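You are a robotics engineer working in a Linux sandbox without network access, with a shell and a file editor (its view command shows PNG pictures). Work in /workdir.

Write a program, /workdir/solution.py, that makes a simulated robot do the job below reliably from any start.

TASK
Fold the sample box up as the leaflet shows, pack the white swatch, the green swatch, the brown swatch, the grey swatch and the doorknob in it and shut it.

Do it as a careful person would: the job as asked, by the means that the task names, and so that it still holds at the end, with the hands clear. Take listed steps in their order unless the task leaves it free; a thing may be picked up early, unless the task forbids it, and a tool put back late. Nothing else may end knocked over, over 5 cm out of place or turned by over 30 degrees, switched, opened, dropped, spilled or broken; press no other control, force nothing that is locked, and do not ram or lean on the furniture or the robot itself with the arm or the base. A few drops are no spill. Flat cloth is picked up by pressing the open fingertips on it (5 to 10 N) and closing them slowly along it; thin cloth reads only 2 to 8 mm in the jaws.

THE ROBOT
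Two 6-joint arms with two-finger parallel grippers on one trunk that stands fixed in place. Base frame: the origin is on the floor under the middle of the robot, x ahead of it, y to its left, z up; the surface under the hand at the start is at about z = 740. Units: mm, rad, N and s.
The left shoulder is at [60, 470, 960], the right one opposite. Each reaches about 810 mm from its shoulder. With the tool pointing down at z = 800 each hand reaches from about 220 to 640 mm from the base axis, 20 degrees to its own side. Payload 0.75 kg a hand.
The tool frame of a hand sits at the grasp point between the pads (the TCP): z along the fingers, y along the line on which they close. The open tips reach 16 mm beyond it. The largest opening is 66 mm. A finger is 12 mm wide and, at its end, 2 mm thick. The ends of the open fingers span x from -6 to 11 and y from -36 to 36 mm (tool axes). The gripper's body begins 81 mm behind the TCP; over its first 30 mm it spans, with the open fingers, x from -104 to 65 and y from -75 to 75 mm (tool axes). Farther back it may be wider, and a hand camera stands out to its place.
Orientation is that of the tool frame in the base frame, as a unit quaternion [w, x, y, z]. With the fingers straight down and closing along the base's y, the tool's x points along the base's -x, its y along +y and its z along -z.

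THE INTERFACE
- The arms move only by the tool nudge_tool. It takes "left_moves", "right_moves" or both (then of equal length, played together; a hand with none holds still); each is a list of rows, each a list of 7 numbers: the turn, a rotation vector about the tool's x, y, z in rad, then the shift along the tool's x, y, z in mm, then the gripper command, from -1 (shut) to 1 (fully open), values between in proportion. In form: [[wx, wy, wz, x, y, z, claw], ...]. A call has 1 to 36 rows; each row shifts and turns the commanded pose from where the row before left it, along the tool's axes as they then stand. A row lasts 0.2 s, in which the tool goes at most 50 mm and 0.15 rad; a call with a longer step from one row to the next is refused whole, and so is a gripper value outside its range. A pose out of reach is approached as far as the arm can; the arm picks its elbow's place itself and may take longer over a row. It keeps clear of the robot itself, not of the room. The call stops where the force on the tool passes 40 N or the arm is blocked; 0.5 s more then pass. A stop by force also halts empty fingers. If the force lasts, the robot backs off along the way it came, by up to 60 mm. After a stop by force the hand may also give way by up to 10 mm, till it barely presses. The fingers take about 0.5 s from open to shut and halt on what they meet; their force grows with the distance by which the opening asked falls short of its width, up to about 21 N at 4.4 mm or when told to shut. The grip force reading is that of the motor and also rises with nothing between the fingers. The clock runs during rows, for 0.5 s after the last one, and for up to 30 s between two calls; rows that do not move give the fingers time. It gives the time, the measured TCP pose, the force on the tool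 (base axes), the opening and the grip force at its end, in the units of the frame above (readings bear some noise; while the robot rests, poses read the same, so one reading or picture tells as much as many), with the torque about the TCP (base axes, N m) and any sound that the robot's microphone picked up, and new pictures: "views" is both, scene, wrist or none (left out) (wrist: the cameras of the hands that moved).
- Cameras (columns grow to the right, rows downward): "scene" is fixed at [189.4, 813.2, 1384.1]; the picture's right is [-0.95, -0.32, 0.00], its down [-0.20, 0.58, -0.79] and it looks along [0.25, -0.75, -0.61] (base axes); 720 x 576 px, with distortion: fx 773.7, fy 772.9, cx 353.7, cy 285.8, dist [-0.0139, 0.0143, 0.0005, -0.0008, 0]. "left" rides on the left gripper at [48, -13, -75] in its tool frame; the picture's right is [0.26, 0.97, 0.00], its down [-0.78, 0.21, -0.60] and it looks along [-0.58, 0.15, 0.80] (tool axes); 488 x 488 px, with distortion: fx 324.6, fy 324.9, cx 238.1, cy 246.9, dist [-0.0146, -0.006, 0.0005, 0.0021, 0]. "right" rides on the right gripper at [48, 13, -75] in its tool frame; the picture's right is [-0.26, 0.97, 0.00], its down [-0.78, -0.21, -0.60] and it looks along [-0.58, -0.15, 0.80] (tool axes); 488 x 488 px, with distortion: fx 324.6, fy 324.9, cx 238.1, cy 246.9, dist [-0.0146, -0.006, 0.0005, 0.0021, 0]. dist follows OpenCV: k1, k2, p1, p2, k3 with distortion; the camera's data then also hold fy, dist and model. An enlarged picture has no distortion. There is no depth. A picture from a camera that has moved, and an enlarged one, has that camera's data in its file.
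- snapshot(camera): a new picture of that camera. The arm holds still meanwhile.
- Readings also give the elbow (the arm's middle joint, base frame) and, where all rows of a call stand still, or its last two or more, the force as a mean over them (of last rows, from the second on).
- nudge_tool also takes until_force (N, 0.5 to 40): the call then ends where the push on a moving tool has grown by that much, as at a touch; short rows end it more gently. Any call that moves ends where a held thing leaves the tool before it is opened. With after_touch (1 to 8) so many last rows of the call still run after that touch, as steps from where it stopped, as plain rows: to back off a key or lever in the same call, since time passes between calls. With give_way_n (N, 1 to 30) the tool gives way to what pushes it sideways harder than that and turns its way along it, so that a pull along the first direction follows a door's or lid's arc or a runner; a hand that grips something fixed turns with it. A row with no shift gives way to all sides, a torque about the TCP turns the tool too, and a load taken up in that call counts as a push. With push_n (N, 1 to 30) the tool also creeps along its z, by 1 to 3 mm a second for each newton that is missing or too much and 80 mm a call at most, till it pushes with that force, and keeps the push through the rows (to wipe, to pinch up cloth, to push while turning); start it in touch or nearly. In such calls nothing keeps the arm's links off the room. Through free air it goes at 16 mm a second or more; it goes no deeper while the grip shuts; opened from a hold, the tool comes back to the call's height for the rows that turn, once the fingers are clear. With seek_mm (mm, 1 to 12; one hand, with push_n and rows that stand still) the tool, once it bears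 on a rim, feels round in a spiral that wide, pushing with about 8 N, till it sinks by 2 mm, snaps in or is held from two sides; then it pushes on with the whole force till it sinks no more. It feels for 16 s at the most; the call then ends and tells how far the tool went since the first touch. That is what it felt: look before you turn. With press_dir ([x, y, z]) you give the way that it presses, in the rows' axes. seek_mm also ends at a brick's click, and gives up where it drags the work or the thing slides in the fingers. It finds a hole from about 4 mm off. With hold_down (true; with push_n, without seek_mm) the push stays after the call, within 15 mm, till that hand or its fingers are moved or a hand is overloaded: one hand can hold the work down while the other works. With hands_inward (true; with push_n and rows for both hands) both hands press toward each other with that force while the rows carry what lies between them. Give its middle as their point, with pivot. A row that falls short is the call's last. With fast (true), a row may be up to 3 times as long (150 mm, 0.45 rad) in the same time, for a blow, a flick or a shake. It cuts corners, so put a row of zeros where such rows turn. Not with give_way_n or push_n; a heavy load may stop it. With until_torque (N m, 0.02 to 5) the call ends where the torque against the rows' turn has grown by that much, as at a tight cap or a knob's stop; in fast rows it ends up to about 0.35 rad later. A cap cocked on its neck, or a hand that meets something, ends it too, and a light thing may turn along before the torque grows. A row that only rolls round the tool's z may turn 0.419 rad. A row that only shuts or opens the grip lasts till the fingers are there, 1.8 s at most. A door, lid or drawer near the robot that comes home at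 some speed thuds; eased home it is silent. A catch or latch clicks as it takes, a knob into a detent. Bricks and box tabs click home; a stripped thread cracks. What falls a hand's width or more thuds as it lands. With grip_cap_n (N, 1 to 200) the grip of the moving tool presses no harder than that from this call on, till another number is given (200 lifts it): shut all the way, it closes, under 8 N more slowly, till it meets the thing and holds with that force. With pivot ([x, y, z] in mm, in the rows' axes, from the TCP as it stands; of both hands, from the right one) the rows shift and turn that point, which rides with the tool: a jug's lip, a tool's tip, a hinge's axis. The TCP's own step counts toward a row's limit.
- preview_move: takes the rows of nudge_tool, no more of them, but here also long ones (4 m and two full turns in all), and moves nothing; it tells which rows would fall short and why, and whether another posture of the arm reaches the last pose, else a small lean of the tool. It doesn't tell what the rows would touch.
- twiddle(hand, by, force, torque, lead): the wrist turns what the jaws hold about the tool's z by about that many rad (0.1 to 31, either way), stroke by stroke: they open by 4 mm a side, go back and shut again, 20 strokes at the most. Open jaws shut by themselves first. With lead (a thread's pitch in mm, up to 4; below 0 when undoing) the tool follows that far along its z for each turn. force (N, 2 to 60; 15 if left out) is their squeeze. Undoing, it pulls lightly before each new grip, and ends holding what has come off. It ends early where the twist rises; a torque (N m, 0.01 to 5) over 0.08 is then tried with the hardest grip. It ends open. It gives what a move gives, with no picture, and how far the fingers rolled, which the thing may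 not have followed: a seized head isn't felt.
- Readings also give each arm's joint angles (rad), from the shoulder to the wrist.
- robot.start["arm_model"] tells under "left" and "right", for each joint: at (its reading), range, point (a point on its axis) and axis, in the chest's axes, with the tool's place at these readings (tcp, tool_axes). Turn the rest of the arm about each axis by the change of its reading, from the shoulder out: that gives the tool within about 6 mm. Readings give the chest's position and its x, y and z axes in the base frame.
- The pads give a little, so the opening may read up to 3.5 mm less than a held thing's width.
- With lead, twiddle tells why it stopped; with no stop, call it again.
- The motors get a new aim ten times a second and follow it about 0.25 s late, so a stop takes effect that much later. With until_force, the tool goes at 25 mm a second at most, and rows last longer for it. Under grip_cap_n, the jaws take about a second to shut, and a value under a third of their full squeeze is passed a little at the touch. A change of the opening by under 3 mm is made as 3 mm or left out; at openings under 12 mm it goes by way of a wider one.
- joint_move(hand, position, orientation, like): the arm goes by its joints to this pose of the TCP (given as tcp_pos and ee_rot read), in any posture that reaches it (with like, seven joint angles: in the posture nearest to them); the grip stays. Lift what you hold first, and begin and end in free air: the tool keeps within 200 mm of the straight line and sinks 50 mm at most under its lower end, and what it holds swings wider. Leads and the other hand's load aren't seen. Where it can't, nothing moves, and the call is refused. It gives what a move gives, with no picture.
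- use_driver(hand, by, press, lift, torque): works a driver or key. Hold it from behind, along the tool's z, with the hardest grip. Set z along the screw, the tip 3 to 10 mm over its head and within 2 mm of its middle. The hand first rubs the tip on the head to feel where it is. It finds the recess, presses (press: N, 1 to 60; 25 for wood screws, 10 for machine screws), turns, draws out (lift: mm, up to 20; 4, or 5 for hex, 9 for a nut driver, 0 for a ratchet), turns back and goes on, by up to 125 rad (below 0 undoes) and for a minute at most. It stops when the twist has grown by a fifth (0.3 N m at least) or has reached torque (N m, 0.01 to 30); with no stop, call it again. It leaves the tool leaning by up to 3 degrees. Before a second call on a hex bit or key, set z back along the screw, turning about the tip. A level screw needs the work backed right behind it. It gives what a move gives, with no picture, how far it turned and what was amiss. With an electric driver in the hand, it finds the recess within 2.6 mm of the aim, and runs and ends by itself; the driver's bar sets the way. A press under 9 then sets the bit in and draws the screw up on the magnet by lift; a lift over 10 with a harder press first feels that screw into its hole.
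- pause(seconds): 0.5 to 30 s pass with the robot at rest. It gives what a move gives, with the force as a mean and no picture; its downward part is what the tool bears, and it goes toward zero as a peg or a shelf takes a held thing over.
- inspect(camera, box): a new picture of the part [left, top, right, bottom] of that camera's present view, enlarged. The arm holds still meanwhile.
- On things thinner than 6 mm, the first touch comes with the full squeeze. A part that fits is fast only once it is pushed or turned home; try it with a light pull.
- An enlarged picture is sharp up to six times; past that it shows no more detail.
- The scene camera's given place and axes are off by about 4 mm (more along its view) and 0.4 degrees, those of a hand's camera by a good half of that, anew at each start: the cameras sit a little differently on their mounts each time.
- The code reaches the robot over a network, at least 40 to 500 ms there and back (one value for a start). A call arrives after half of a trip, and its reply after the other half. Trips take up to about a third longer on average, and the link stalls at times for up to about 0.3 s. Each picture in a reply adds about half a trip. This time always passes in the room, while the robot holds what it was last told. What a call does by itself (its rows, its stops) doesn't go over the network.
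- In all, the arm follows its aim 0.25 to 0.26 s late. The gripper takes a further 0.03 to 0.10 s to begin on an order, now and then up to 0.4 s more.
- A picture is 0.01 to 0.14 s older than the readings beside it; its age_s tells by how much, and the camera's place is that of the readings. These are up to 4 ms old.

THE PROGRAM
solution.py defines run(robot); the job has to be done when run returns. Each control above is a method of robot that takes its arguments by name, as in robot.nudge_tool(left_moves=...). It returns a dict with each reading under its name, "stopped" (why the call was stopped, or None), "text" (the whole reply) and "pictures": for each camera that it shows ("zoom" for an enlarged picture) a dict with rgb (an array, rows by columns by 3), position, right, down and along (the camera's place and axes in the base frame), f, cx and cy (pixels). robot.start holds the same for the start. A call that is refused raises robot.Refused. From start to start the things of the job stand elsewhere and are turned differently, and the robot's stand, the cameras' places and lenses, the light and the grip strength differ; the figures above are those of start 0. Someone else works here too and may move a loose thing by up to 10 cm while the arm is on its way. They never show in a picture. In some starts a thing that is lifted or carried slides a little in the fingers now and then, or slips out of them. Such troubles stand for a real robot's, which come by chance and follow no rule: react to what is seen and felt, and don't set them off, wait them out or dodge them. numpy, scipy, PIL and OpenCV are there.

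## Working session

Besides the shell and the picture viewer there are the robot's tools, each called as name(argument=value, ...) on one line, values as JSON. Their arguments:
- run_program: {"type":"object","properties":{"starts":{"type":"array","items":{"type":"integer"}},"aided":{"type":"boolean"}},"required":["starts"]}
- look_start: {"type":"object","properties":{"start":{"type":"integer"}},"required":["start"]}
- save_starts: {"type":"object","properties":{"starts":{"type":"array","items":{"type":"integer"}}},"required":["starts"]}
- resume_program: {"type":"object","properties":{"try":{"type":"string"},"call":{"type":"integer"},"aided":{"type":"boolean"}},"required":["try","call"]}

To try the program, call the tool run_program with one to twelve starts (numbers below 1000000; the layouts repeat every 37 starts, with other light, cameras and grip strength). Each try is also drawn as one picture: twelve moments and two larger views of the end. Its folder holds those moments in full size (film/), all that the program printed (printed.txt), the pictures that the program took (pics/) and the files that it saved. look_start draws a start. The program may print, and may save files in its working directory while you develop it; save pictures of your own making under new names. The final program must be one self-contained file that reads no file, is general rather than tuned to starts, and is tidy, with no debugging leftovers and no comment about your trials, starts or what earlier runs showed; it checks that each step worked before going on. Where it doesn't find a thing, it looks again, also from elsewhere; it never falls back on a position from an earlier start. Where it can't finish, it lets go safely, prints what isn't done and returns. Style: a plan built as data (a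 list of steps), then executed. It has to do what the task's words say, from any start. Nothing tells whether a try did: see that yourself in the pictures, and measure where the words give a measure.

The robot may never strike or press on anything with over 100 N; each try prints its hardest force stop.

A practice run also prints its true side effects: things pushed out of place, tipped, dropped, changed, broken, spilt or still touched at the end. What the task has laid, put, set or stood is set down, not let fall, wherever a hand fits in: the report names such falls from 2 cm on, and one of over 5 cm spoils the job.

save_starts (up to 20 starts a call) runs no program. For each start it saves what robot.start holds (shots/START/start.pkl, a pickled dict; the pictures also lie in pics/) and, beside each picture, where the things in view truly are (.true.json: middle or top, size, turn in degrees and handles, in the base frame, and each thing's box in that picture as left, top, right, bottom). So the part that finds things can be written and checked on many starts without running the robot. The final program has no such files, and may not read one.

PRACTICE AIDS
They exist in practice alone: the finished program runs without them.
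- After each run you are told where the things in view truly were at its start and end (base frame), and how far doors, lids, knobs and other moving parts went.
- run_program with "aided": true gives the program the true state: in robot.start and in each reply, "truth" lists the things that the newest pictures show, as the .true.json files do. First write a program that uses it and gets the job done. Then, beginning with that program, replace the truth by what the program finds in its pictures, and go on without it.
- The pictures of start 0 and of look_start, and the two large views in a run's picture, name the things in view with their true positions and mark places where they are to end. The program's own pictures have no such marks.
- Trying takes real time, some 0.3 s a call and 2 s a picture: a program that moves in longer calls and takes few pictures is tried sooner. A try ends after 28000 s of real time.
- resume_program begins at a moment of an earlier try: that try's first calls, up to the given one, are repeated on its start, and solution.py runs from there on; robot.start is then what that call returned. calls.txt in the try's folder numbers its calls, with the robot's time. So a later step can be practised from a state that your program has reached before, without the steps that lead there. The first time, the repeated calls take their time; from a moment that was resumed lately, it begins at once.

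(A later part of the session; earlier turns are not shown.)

```bash
cd /workdir; ls; cmp sol.py solution.py && echo same; wc -l src/*.py
```

```text
__pycache__
boxm.py
build.py
c1.py
c10.py
c11.py
c12.py
c2.py
c3.py
c4.py
c5.py
c6.py
c7.py
c8.py
c9.py
cal1.pkl
cal1.py
cal2.pkl
cal2.py
cal3.py
cal4.py
cal5.py
dbg.py
dev.py
dev.sh
dev2.py
dev3.py
dev4.py
dev5.py
dry.py
dry2.py
dryall.sh
e1.py
e2.py
e3.py
e4.py
e5.py
e6.py
e7.py
ed.py
fine.txt
fr.py
fr2.py
fr3.py
fr4.py
fr5.py
fv.py
geo.py
harness.py
kin.py
lay.py
lay2.py
lg.sh
mont.py
p1.py
pics
plat.py
rec
rect.py
rig.py
rig0.py
runs
shots
sol.py
sol_ctx13a.py
sol_ctx14a.py
sol_ctx15a.py
sol_ctx15b.py
solution.py
src
st.sh
start0
strokes.py
t1.py
t10.py
t11.py
t12.py
t13.py
t14.py
t15.py
t16.py
t17.py
t18.py
t19.py
t2.py
t20.py
t21.py
t22.py
t23.py
t24.py
t3.py
t4.py
t5.py
t6.py
t7.py
t8.py
t9.py
top.py
variant.txt
vis.py
same
   133 src/a_geometry.py
   105 src/b_box.py
   227 src/c_arm.py
   286 src/d_sight.py
   134 src/d_things.py
   368 src/e_rig.py
   646 src/f_fold.py
   138 src/g_lid.py
   233 src/h_pack.py
   109 src/z_plan.py
  2379 total
```

```bash
cd /workdir; cat src/f_fold.py
```

```text
# ---------------------------------------------------------------------------- holding and sliding

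FACINGS = (1, -1)
FACING_OPTIONS = {(facing,): 0 for facing in FACINGS}
WAYSIDE, BEST_REACHED = np.array([372.0, 5, 0]), np.array([420.0, 80])


def tips(axes, point, across=0, along=0):
    """The tool's frame when its tips, this far across and along from their middle, are at a point."""
    return pose(axes, point - axes @ [TIP_CENTRE + along, across, TIP])


def astride(crease, stance, roll, point, outward=0):
    """The tool's frame with its jaws across a crease, rolled about it by an angle.

    The stance is (place along the crease, lean along it, facing). `point` is y + iz in the crease's
    frame: where the tips are, taken `outward` from their middle.
    """
    along, lean, facing = stance
    axes = rot_x(roll * DEG) @ rot_y(lean * DEG) @ np.diag([facing, -facing, -1])
    return crease @ tips(axes, [along, point.real, point.imag], -facing * outward, 5 * facing * np.sign(lean))


def in_profile(job, point, pointing, facing):
    """Tips at v + iz, the fingers at an angle from straight down towards +v, closing along u."""
    z = np.array([0, np.sin(pointing * DEG), -np.cos(pointing * DEG)])
    return job.box.frame @ tips(aim(z, np.cross([facing, 0, 0], z)), [0, point.real, point.imag])


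def stances(places, leans, lean_cost):
    return {(along, lean, facing): 0.3 * rank + lean_cost * abs(lean)
            for rank, along in enumerate(places) for lean in leans for facing in FACINGS}


def seated(job, hand, crease, stance, depth):
    """With the inner tip on the card: the crease's frame as if that tip were at `depth`, and its true depth."""
    planned = astride(crease, stance, 0, -depth + 1j, -OPEN / 2)
    tip = place(inverse(planned) @ crease, [stance[0], -depth, 1])
    along, y, z = place(inverse(crease) @ job.arms[hand].tool(), tip)
    return crease @ pose(at=[along - stance[0], y + depth, z - 1]), -y


def pinch(job, hand, tool):
    """Goes to a frame astride a flap and shuts the jaws on it."""
    job.move(hand, tool, step=15, free=True)
    job.move(hand, Way(width=0, rows=3), hold=2)
    if not 0.8 < job.width(hand) < 9:
        raise Trouble('the fingers have missed the card')


def hold_down(job, hand, spots, clear_of, force):
    """Keeps the box in place with shut fingertips, at one of some spots of its flat parts."""
    def path(rank, tilt, swing, roll):
        point = place(job.box.frame, [*spots[rank], CARD])
        heading = np.arctan2(*(point - SHOULDER[hand])[1::-1])
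        axes = rot_z(heading + swing * DEG) @ rot_y(np.pi - tilt * DEG) @ rot_z(roll * DEG)
        tool = raised(tips(axes, point), np.abs(axes[2, :2]) @ [5, 2])
        return [raised(tool, 70), tool]

    options = {(rank, tilt, swing, roll): 0.3 * rank + 0.08 * tilt + 0.005 * abs(roll)
               for rank in range(len(spots)) for tilt in (10, 20, 30, 40) for swing in (-40, -20, 0, 20, 40)
               for roll in (0, 90, -90, 150, -150)}
    option = job.choose([hand], options, path, 0, clear_of, standing_card(job.box)).option
    job.approach(hand, lambda: path(*option)[0], 0)
    job.land(hand, path(*option)[1], force)
    job.engaged.add(hand)


def slide(job, station):
    """Takes the box by a raised side wall and slides it to a spot, or first to where both hands reach it."""
    goals = [station] + [WAYSIDE] * int(norm(job.box.spot[:2] - WAYSIDE[:2]) > 15)

    def astride_wall(wall, stance):
        angle = job.box.folds[wall]
        return astride(job.box.crease(wall), stance, angle - 90, 24 * turned(angle))

    def path(rank, wall, *stance):
        box = job.box
        grasp = inverse(box.frame) @ astride_wall(wall, stance)
        frames = [on_table(box.spot + (goals[rank] - box.spot) * part) @ grasp for part in np.linspace(0, 1, 5)]
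        return [raised(frames[0], 60), *frames, raised(frames[-1], 60)]

    options = {}
    for wall in SIDES:
        card = standing_card(job.box, (wall,))
        for stance, cost in stances((0, 20, -20, 40, -40, 60, -60, 72, -72), range(-30, 31, 10), 0.15).items():
            free = gap(hand_balls(astride_wall(wall, stance), 43), card)
            if job.box.folds[wall] > 55 and free > 3:
                cost += 2 * max(12 - free, 0)
                options.update({(rank, wall, *stance): 30 * rank + cost for rank in range(len(goals))})
    _, hand, option, balls = job.choose(HANDS, options, path, 40)
    job.make_room(hand, balls)
    job.approach(hand, lambda: path(*option)[0], 43)
    _, grasp, *frames, above = path(*option)
    pinch(job, hand, grasp)
    job.belief.loosen(8, 3)
    job.move(hand, *[raised(frame, 1) for frame in frames], step=8)
    job.belief.mean[Belief.SPOT] = goals[option[0]]
    job.move(hand, Way(width=33, rows=3), above)
    job.check(hand)


def drag(job, towards):
    """Draws the box some way towards a point, with fingertips pressed on its floor."""
    hand, off = 'left' if job.box.spot[1] > 0 else 'right', towards - job.box.spot[:2]
    direction = unit(np.r_[off, 0])
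    shift = direction * min(norm(off), 60)
    hold_down(job, hand, [(u, v) for u in (0, -40) for v in (-60, -20, 20)], (), 18)
    job.belief.loosen(8, 4)
    job.move(hand, Way(moved(job.arms[hand].goal(), shift), force=DOWN * 18 + direction * 12), step=6)
    job.belief.mean[Belief.SPOT][:2] += shift[:2]
    job.leave(hand, 80)
    job.find_box()


def bring_box(job, station):
    """Sees to it that the box lies at a station (x, y, yaw in degrees), or near it if no wall can be gripped."""
    goal = np.array(station) * [1, 1, DEG]
    for _ in range(4):
        off = job.box.spot - goal
        if norm(off[:2]) < 10 and abs(off[2]) < 4 * DEG:
            return
        try:
            slide(job, goal)
        except NoWay:
            if norm(off[:2]) < 20:
                return
            drag(job, goal[:2])
    raise Trouble('the box does not follow the hand')


# ---------------------------------------------------------------------------- creasing flaps

SIDES = ('near side', 'far side')
Flap = namedtuple('Flap', 'length places last_stroke')
FLAPS = {
    'near side': Flap(51, (0, 20, -20, 40, -40, 60, -60, 72, -72), 137),
    'far side': Flap(51, (0, -20, 20, -40, 40, -60, 60), 137),
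    'top': Flap(50.1, (-15, 0, 15), 122),
    'near wing': Flap(42.5, (-235, -250, -220), 164),
    'far wing': Flap(42.5, (250, 235, 265), 164),
    'tuck': Flap(42.7, (0, 15, -15), 122),
}
Stroke = namedtuple('Stroke', 'end grip squeeze inward dwell')
TOP_WIDTH = 6.8
STEEPEST_ROLL = 45
DIPS = (0.35, 0.8, 1.2, -0.1)


def bend_of(box, name):
    """A flap's angle; the top of the front wall and the inner wall count as one flap."""
    return box.folds[name] + (box.folds['inner'] if name == 'top' else 0)


def creased(job, name, goal):
    return bend_of(job.box, name) >= goal


def section(name, angle):
    """The root and the edge of a flap's outer face, as y + iz in its crease's frame."""
    root = TOP_WIDTH * turned(angle / 2) if name == 'top' else 0
    return root + turned(angle) * (np.array([0, FLAPS[name].length]) - 0.5j * CARD)


def opening(name, angle, depth, roll):
    """The opening at which the outer finger meets a flap, with the inner tip `depth` inside its crease."""
    root, edge = (section(name, angle) + depth - 0.5j * CARD) * turned(-roll)
    at_tip = np.interp(0, [root.imag, edge.imag], [root.real, edge.real]) if root.imag < 0 < edge.imag else -np.inf
    return max(edge.real - edge.imag * np.tan(5 * DEG), at_tip)


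def first_roll(angle):
    return np.interp(angle, [1, 4, 12, 40], [-2.6, -2.2, 0, 3])


def stroke_depth(name, angle):
    """How far inside the crease the inner tip can stand, with the outer one clear of the flap's edge."""
    margin = 4 if name == 'top' else 6.5 if angle < 20 else 4
    deepest = 11 if angle < 5 else FLAPS[name].length * (0.8 if FLAPS[name].last_stroke < 160 else 0.88)
    return min(OPEN - section(name, angle)[1].real - margin, deepest)


def stroke_rolls(name, depth, start, end):
    """(angle, roll) pairs at which the outer finger carries the flap's edge along without sliding."""
    def edge(angle):
        return section(name, angle)[1] + depth - 0.5j * CARD

    first = first_roll(start)
    height = max((edge(start) * turned(-first)).imag, 0)
    for angle in np.linspace(start, end, max(2, int((end - start) / 6) + 1)):
        roll = (np.angle(edge(angle)) - np.arcsin(min(1, height / abs(edge(angle))))) / DEG
        least = np.interp(angle - start, [0, 35], [first, STEEPEST_ROLL]) if start > 45 else first
        yield angle, np.clip(roll, least, STEEPEST_ROLL)


def expect_bend(job, name, angle, spread):
    inner = bend_of(job.box, name) - job.box.folds[name]
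    job.foresee({name: angle - inner}, spread, [{name: other} for other in (0, 15, 32, 50, 68)])


def stroke_for(name, start):
    """The stroke that suits a flap which stands at an angle."""
    if start < 5:
        return Stroke(41 if name == 'top' else 25, 7, 11, 3, 3)
    if start < 26:
        return Stroke(41 if name == 'top' else start + 49, 7, 8, 3, 3)
    if start < 50:
        return Stroke(120, 12, 4, 4, 1)
    return Stroke(FLAPS[name].last_stroke, 200, 0, 0, 5)


def rock(job, hand, crease):
    """Rocks the open jaws from their outer tip onto the inner one; returns the roll at which both would touch."""
    def tip_heights():
        ends = place(inverse(crease) @ job.arms[hand].tool(), [(TIP_CENTRE, y, TIP) for y in (-OPEN / 2, OPEN / 2)])
        return ends[np.argsort(ends[:, 1]), 2]

    tool, outer = job.arms[hand].tool(), tip_heights()[1]
    middle = pose(crease[:3, :3], place(tool, [TIP_CENTRE, 0, TIP]))
    job.move(hand, Way(middle @ pose(rot_x(4 * DEG)) @ inverse(middle) @ tool, force=DOWN * 22, rows=3), hold=2)
    return (outer - tip_heights()[0]) / OPEN / DEG


def set_astride(job, hand, name, stance, depth, dip):
    """Stands the open jaws astride a flap; returns its crease's frame as felt, and the inner tip's true depth.

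    On a flat flap the frame is tilted so that the outer tip bears on the table, by `dip` degrees.
    """
    start, crease = bend_of(job.box, name), job.box.crease(name)
    flat = start < 5
    landing = raised(astride(crease, stance, -4.6 if flat else first_roll(start), 1j - depth, -OPEN / 2), 2.3 * flat)
    job.move(hand, raised(landing, section(name, start)[1].imag + 14))
    job.land(hand, landing, 22)
    level = rock(job, hand, crease) if flat else None
    crease, true_depth = seated(job, hand, crease, stance, depth)
    if not flat:
        return crease, true_depth
    level += CARD * (1 / OPEN - 1 / (section(name, 0)[1].real + true_depth)) / DEG
    tilt = np.clip(level - first_roll(0), -2.5, 2.5) - dip
    return crease @ pose(rot_x(tilt * DEG), [0, -depth, 1]) @ pose(at=[0, depth, -1]), true_depth


def stroke(job, hand, name, stance, dip):
    """Bends a flap further: the inner fingertip pins the card while the hand rolls round it."""
    start = bend_of(job.box, name)
    end, grip, squeeze, inward, dwell = stroke_for(name, start)
    springs_to = max(0.59 * end - (13 if name == 'top' else 0.5 if dwell > 3 else 5.5), start)
    depth = stroke_depth(name, start)
    crease, true_depth = set_astride(job, hand, name, stance, depth, dip)

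    def at(roll, width):
        return astride(crease, stance, roll, 1j - depth, -width / 2)

    away = max(unit((crease[:3, 3] - SHOULDER[hand]) * [1, 1, 0]) @ crease[:3, 1], 0)
    ways = []
    for angle, roll in stroke_rolls(name, true_depth, start, end):
        width = opening(name, angle, true_depth, roll)
        if start < 50:
            force = DOWN * (24 + 5 * away - 4 * (end > 100)) - crease[:3, 1] * (inward + (9 if end > 100 else 5) * away)
        else:
            force = DOWN * np.interp(angle, [90, 150], [17, 22])
        slow = start < 5 and angle < 14 or 26 <= start < 50
        ways.append(Way(at(roll, width), width - squeeze, force, rows=2 if slow else 1))
    job.move(hand, replace(ways[0], force=DOWN * 20, rows=2), step=3, hold=3, grip=grip)
    if name == 'top' and start < 26 and job.width(hand) < opening(name, start, 1, first_roll(start)):
        raise Trouble('the fingertip is too near the crease')
    expect_bend(job, name, springs_to, 3.5)
    job.move(hand, *ways[1:], step=7, hold=2, grip=grip)
    slipped, stalled = start < 26 and job.width(hand) < ways[-1].width + 1, start >= 26 and job.width(hand) > width + 8
    if slipped or stalled:
        expect_bend(job, name, start + 10 * stalled, 4 + 4 * stalled)
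    job.wait(dwell)
    width = min(job.width(hand) + 25, OPEN)
    tip = inverse(crease) @ job.arms[hand].tool() @ inverse(ways[-1].tool) @ crease
    crease = crease @ pose(at=[0, place(tip, [stance[0], -depth, 1])[1] + depth, 0])
    job.move(hand, Way(at(roll, width), width, DOWN * 10), Way(at(3, OPEN), OPEN, DOWN * 10), step=8)
    job.leave(hand, section(name, springs_to)[1].imag + 14)
    aside = moved(job.arms[hand].goal(), crease[:3, :3] @ [0, -35, 10])
    if springs_to > 55 and job.arms[hand].reaches(aside):
        job.move(hand, aside)
    job.belief.loosen(5 if end > 100 else 3, 1)
    if stalled:
        job.find_box()
    else:
        job.check(hand)


def crease_path(job, name, goal, stance):
    """Where the hand waits above a flap, and the extremes of its strokes on the way to an angle."""
    crease, angle, deepest = job.box.crease(name), bend_of(job.box, name), stroke_depth(name, goal - 15)
    extremes = [(-2.6, stroke_depth(name, angle), 66), (20, 9, 66), (34, 9, 60)]
    if goal > 26:
        extremes += [(45, 9, 50), (45, deepest, 45), (45, deepest, 10)]
    frames = [astride(crease, stance, roll, 1.5j - depth, -width / 2) for roll, depth, width in extremes]
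    return [raised(frames[0], section(name, angle)[1].imag + 50), *frames]


def choose_crease(job, name, goal):
    options = stances(FLAPS[name].places, range(-30, 31, 6), 0.5)
    return job.choose(HANDS, options, lambda *stance: crease_path(job, name, goal, stance))


def crease_flap(job, name, goal):
    """Creases a flap stroke by stroke, until it stays at an angle."""
    _, hand, stance, balls = choose_crease(job, name, goal)
    job.make_room(hand, balls)
    job.approach(hand, lambda: crease_path(job, name, goal, stance)[0], OPEN)
    for count in range(9):
        if creased(job, name, goal):
            return
        hover = crease_path(job, name, goal, stance)[0]
        if norm(hover[:2, 3] - job.arms[hand].goal()[:2, 3]) > 85 or job.arms[hand].goal()[2, 3] > TABLE + 130:
            job.travel(hand, hover, OPEN)
        stroke(job, hand, name, stance, DIPS[count % len(DIPS)] - 0.8 * (name == 'top'))
    raise Trouble(f'the {name} does not stay up')


def first_side(job):
    """Raises the side wall that is easier to reach where the blank lies, enough to have a handle on it."""
    def cost(name):
        with suppress(Trouble):
            return choose_crease(job, name, 74).cost - 0.5 * job.box.folds[name]
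        return np.inf

    if min(map(cost, SIDES)) > 20:
        drag(job, BEST_REACHED)
    name = min(SIDES, key=cost)
    crease_flap(job, name, 58 if name == 'near side' else 74)


def prise_top(job, hand):
    """Breaks the crease below the top strip, from under the inner wall while the other hand pins the front wall.

    A squeeze on the inner wall's edge may break its own crease instead, so that only opens a gap.
    """
    def way(stance, tip, force=0j):
        crease = job.box.crease('top')
        return Way(astride(crease, stance, -50, tip, 25), 50, crease[:3, :3] @ [0, force.real, force.imag])

    def path(*stance):
        arc = [way(stance, turned(angle) * (28 - 2j), turned(angle) * 1j * force)
               for angle, force in ((15, 0), (30, 4), (45, 8), (60, 9), (72, 9), (84, 9))]
        return [way(stance, 66 + 50j), way(stance, 66), way(stance, 45 + 1j, 2j), way(stance, 30 + 2j, 2j), *arc]

    crease_flap(job, 'top', 6)
    if creased(job, 'top', 26):
        return
    _, _, stance, balls = job.choose([hand], stances((-25, 25), (0,), 0), path)
    upright = standing_card(job.box.folded({'top': 92}), set(PANELS) - {'inner'})
    hold_down(job, OTHER[hand], [(u, 122) for u in (0, 15, -15, 30, -30)], np.vstack([balls, upright]), 28)
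    job.approach(hand, lambda: path(*stance)[0].tool, 50)
    _, landing, *ways = path(*stance)
    job.land(hand, landing.tool, 4)
    lift = job.arms[hand].tool()[2, 3] - landing.tool[2, 3] + 1.5
    ways = [replace(each, tool=raised(each.tool, lift)) for each in [landing, *ways]]
    expect_bend(job, 'top', 37, 8)
    job.move(hand, *ways, step=5)
    job.wait(4)
    away = backed(ways[4].tool, 65)
    job.move(hand, *ways[-2:4:-1], Way(ways[4].tool), Way(away, step=20), Way(raised(away, 40), step=20), step=8)
    job.leave(OTHER[hand], 80)
    job.check(hand)
    if not creased(job, 'top', 26):
        raise Trouble('the inner wall has not come up')


def turn_ear(job, name, hand, end, spots):
    """Pinches an ear and swings it in past square, while the other hand holds the blank."""
    side, height = PANELS[name].parent, 15 if end < 140 else 31

    def frames(facing, lean, angles):
        for angle in angles:
            flap = job.box.folded({side: 89, name: angle}).flap(name)
            point = place(flap, [np.sign(flap[2, 0]) * (PANELS[side].crease + height), 42, 0])
            z = DOWN + unit((point - SHOULDER[hand]) * [1, 1, 0]) * np.tan(lean * DEG)
            yield tips(aim(z - flap[:3, 2] * (z @ flap[:3, 2]), flap[:3, 1] * facing), point)

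    def path(facing, lean):
        swing = list(frames(facing, lean, np.linspace(job.box.folds[name], end, 12)))
        return [raised(swing[0], 75 - height), *swing]

    options = {(facing, lean): 0.1 * lean for facing in FACINGS for lean in (0, 12, 24)}
    _, _, option, balls = job.choose([hand], options, path, 30)
    hold_down(job, OTHER[hand], spots, balls, 16)
    job.approach(hand, lambda: path(*option)[0], 43)
    _, grasp, *swing = path(*option)
    pinch(job, hand, grasp)
    rest = 0.58 * end
    job.foresee({name: rest})
    job.move(hand, *swing, step=10)
    job.wait(5)
    back = list(frames(*option, np.linspace(end, rest + 3, 5)))
    job.move(hand, *back[1:], Way(width=23, rows=3), Way(raised(back[-1], 85 - height), step=25), step=12)
    job.check(hand)
    job.leave(OTHER[hand], 80)
    if job.box.folds[name] < rest - 20:
        raise Trouble(f'the {name} has not stayed in')


# ---------------------------------------------------------------------------- the double front wall

WALL_HEIGHT, FORK_PLACE = 51.2, 40
LOCKED = {'front': 89.5, 'top': 90, 'inner': 90, 'near side': 89.5, 'far side': 89.5,
          'near front ear': 90, 'far front ear': 90}
SPRUNG = [{'front': front, 'top': top, 'inner': inner, 'near side': 78, 'far side': 78,
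           'near front ear': 78, 'far front ear': 78}
          for front in (35, 52) for top, inner in ((40, 0), (60, 0), (60, 30), (60, 55))]


class Brace:
    """A hand that stands astride a side wall and holds it upright, so that its ear lies low."""
    DEPTH = 35

    def __init__(self, job, hand, name, places, clear_of):
        def path(roll, *stance):
            return [astride(job.box.crease(name), stance, roll, 1.5j - self.DEPTH, -width / 2)
                    for width in (OPEN, opening(name, 90, self.DEPTH, roll))]

        options = {(roll, *stance): cost + 0.1 * roll for roll in (6, 15, 25)
                   for stance, cost in stances(places, range(-30, 31, 10), 0.1).items()}
        option = job.choose([hand], options, path, 60, clear_of, standing_card(job.box, (name,))).option
        job.approach(hand, lambda: raised(path(*option)[0], 70), OPEN)
        job.land(hand, path(*option)[0], 20)
        job.engaged.add(hand)
        self.job, self.hand, self.name, self.roll, self.stance = job, hand, name, option[0], option[1:]
        self.crease, self.depth = seated(job, hand, job.box.crease(name), self.stance, self.DEPTH)

    def way(self, width, force):
        return Way(astride(self.crease, self.stance, self.roll, 1j - self.DEPTH, -width / 2), width, force)

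    def hold(self, angle, press=20, push=0):
        """Holds the wall at an angle, pressing the floor down and pushing it towards the front."""
        way = self.way(opening(self.name, angle, self.depth, self.roll), self.job.box.frame[:3, :3] @ [0, push, -press])
        self.job.move(self.hand, replace(way, width=way.width + 1.5, rows=2), step=3)
        self.job.belief.expect(self.name, angle - 3, 3)

    def place(self):
        return place(self.job.arms[self.hand].tool(), [TIP_CENTRE, 0, TIP])[:2]

    def release(self):
        self.job.move(self.hand, self.way(OPEN, DOWN * 12), step=5)
        self.job.leave(self.hand, 80)


def at_front(job, facing, outer_tip, roll, width, force=0j):
    """A waypoint astride the front wall; the tip and the force are y + iz in its crease's frame."""
    crease = job.box.crease('front')
    return Way(astride(crease, (FORK_PLACE, 0, facing), roll, outer_tip, width / 2), width,
               crease[:3, :3] @ [0, force.real, force.imag])


def under_front(job, facing, angle, force):
    """The outer tip of the open jaws holds the front wall at an angle."""
    return at_front(job, facing, turned(angle) * (43 - 0.5j * CARD), np.interp(angle, [50, 80], [-53, -58]), OPEN, force)


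def over_front(job, facing, angle, reach, height, force):
    """The outer tip holds the front wall upright; the inner one has the inner wall rolled to an angle."""
    top = WALL_HEIGHT + TOP_WIDTH * turned(min(88, angle - 8))
    outer_tip = CARD / 2 + 1j * height
    span = outer_tip - 1j * (top + turned(angle) * (reach - 0.5j * CARD))
    return at_front(job, facing, outer_tip, min(np.angle(span) / DEG, 0), abs(span), force)


def entry_path(job, facing):
    """The outer finger slips under the front wall and raises it."""
    entry = turned(job.box.folds['front']) * (43 - 17j)
    entry = entry.real + 1j * max(entry.imag, 6)
    return ([at_front(job, facing, entry + offset, -52, OPEN) for offset in (35 + 65j, 35 + 27j, 0)]
            + [under_front(job, facing, 62, -4 + 2j), under_front(job, facing, 80, -8 + 2j)])


def fork_path(job, facing):
    """With the front wall upright, the inner finger lays its top level."""
    return [over_front(job, facing, 60, 28, 41, -10 + 0j), over_front(job, facing, 70, 30, 38, -8 - 12j)]


def roll_path(job, facing):
    """The jaws close and stand up, and so roll the inner wall down over the ears."""
    keys = ((95, 32, 34, -1 - 6j), (115, 33, 30, -1 - 8j), (130, 34, 26, -1 - 9j), (145, 35, 22, -9j))
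    return [over_front(job, facing, *key) for key in keys] + [at_front(job, facing, 1.5 + 16j, 0, 28, -3j)]


def lift_path(job, facing):
    """The front wall is drawn up by the inner wall."""
    box, frames = job.box, []
    for part in np.linspace(0, 1, 8):
        front, top = box.folds['front'], box.folds['top']
        flap = box.folded({'front': front + (72 - front) * part, 'top': top - 5 * part}).flap('inner')
        frames.append(tips(aim(-flap[:3, 1], flap[:3, 0] * facing), place(flap, [-30, 26, 0])))
    return [backed(frames[0], 45), *frames]


def lift_front(job, hand, facing):
    job.approach(hand, lambda: lift_path(job, facing)[0], 43)
    _, *frames = lift_path(job, facing)
    pinch(job, hand, frames[0])
    job.foresee({'front': 35, 'top': job.box.folds['top'] - 3}, 4)
    job.move(hand, *frames[1:], step=10)
    job.wait(5)
    away = backed(frames[-4], 45)
    job.move(hand, *frames[-2:-5:-1], Way(width=43, rows=3), Way(away, step=25), raised(away, 30), step=12)
    job.check(hand)
    if job.box.folds['front'] < 22:
        raise Trouble('the front wall has not come up')


def stand_front(job, hand, facing, brace):
    """Pushes the front wall against the side wall's end, harder and harder, as the box gives way."""
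    job.approach(hand, lambda: entry_path(job, facing)[0].tool, OPEN)
    _, lower, *ways = entry_path(job, facing)
    job.engaged.add(hand)
    job.foresee({'front': 86, 'top': 73, 'inner': 3, 'near front ear': 100, 'far front ear': 90}, 4, SPRUNG)
    job.move(hand, replace(lower, step=15), ways[0], step=7)
    held_at, lag = brace.place(), np.inf
    job.move(hand, *ways[1:], step=7)
    for force in (10, 13, 16, 19, 22):
        job.move(hand, replace(under_front(job, facing, 90.5, 2j - force), rows=2), step=5)
        job.wait(2)
        job.belief.mean[Belief.SPOT][:2] += brace.place() - held_at
        held_at = brace.place()
        lag = (job.arms[hand].tool() - under_front(job, facing, 90.5, 0j).tool)[:3, 3] @ job.box.frame[:3, 1]
        if lag < 3:
            break
    if lag > 6:
        raise Trouble('the front wall does not come upright')
    job.wait(3)


def follow(job, hand, ways):
    """Rolls the inner wall along a path, and checks that the jaws could close on the way."""
    job.move(hand, *ways, step=7)
    if job.width(hand) > ways[-1].width + 7:
        raise Trouble('the inner wall does not roll over')


def roll_over(job, hand):
    """Raises the front wall and rolls the inner wall over both ears; returns the facing of the hand that holds it."""
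    helper, flat = OTHER[hand], job.box.folds['front'] < 22

    def whole_path(facing):
        return entry_path(job, facing)[2:] + fork_path(job, facing) + roll_path(job, facing)

    lift = job.choose([hand], FACING_OPTIONS, lambda facing: lift_path(job, facing), 30) if flat else None
    _, _, (facing,), balls = job.choose([hand], FACING_OPTIONS, whole_path)
    early = np.vstack([hand_balls(way.tool, way.width) for way in entry_path(job, facing) + fork_path(job, facing)])
    brace = Brace(job, helper, 'far side', (20, 35, 0), np.vstack([early, lift.balls]) if flat else early)
    brace.hold(89)
    if flat:
        lift_front(job, hand, *lift.option)
    brace.hold(90, 27, 5)
    stand_front(job, hand, facing, brace)
    follow(job, hand, fork_path(job, facing))
    brace.hold(92, 27, 3)
    job.wait(3)
    brace.release()
    job.belief.loosen(7, 2, 3)
    brace = Brace(job, helper, 'near side', (-20, -35, 0), balls)
    if job.box.folds['front'] < 70:
        raise Trouble('the front wall has fallen back')
    brace.hold(92)
    follow(job, hand, roll_path(job, facing))
    job.foresee({**LOCKED, 'top': 97, 'inner': 50}, 2, SPRUNG)
    brace.release()
    return facing


def straddle_path(job, facing):
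    return [at_front(job, facing, 12 + 1j * height, 0, 56) for height in (90, 16)]


def straddle_front(job, hand):
    """Sets the open jaws over the double wall as it stands, and returns their facing."""
    facing, = job.choose([hand], FACING_OPTIONS, lambda facing: straddle_path(job, facing)).option
    job.approach(hand, lambda: straddle_path(job, facing)[0].tool, 56)
    job.move(hand, straddle_path(job, facing)[1], step=12, free=True)
    job.engaged.add(hand)
    return facing


def squeeze_tabs(job, hand, facing):
    """Draws the inner wall's foot along the floor, easing its load, until the tabs are over their slots."""
    job.move(hand, at_front(job, facing, 1.5 + 5j, 0, 29, -2 - 6j), step=4, hold=3)
    tip = place(inverse(job.box.crease('front')) @ job.arms[hand].tool(), [0, 0, TIP])

    def squeeze(width, force, drop=0):
        job.move(hand, replace(at_front(job, facing, 1.5 + 1j * (tip[2] - drop), 0, width, force), width=0),
                 step=4, hold=3)

    for width, force in ((22, 0j), (20, 10j), (16, 10 + 12j), (12, 20 + 12j), (10, 22 + 16j),
                         (10, 25 + 18j), (10, 27 + 12j), (10, 27 + 20j)):
        squeeze(width, force)
        job.wait(3)
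        if job.width(hand) < 5:
            raise Trouble('the inner wall has slipped from the fingers')
        if job.width(hand) < 12:
            squeeze(9, 16 + 8j)
            job.wait(2)
            squeeze(9, 10 - 20j, 2)
            return
    raise Trouble('the tabs have not reached their slots')


def release_front(job, hand):
    """Takes the load off the double wall and lets go of it."""
    job.foresee(LOCKED, 1, SPRUNG)
    job.arms[hand].target = job.arms[hand].q
    job.move(hand, Way(rows=2), Way(width=40, rows=3))
    job.leave(hand, 80)
    job.belief.loosen(4, 2)
    job.check(hand)
    job.leave(OTHER[hand], 80)
    if job.box.folds['front'] < 80:
        raise Trouble('the front wall has sprung open')


def press_top(job, hand):
    """Presses the double wall down, with the fingertips across its top."""
    def path(facing):
        tool = in_profile(job, 85.5 + 54j, 0, facing)
        return [raised(tool, 45), tool]

    option = job.choose([hand], FACING_OPTIONS, path, 0).option
    job.approach(hand, lambda: path(*option)[0], 0)
    job.land(hand, path(*option)[1], 28)
    job.wait(3)
    job.leave(hand, 70)
    job.check(hand)


def lock_front(job, hand):
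    """Rolls the front wall over the ears, and works its tabs into their slots until they click."""
    if not front_locked(job):
        facing = (roll_over if job.box.folds['front'] < 80 else straddle_front)(job, hand)
        hold_down(job, OTHER[hand], [(FORK_PLACE + u, v) for u, v in ((0, 20), (0, 0), (0, -20), (-20, -20))], (), 32)
        squeeze_tabs(job, hand, facing)
        release_front(job, hand)
    press_top(job, hand)
    if not front_locked(job):
        raise Trouble('the tabs have not clicked home')


def front_locked(job):
    return job.clicks > 0 and job.box.folds['front'] > 80
```

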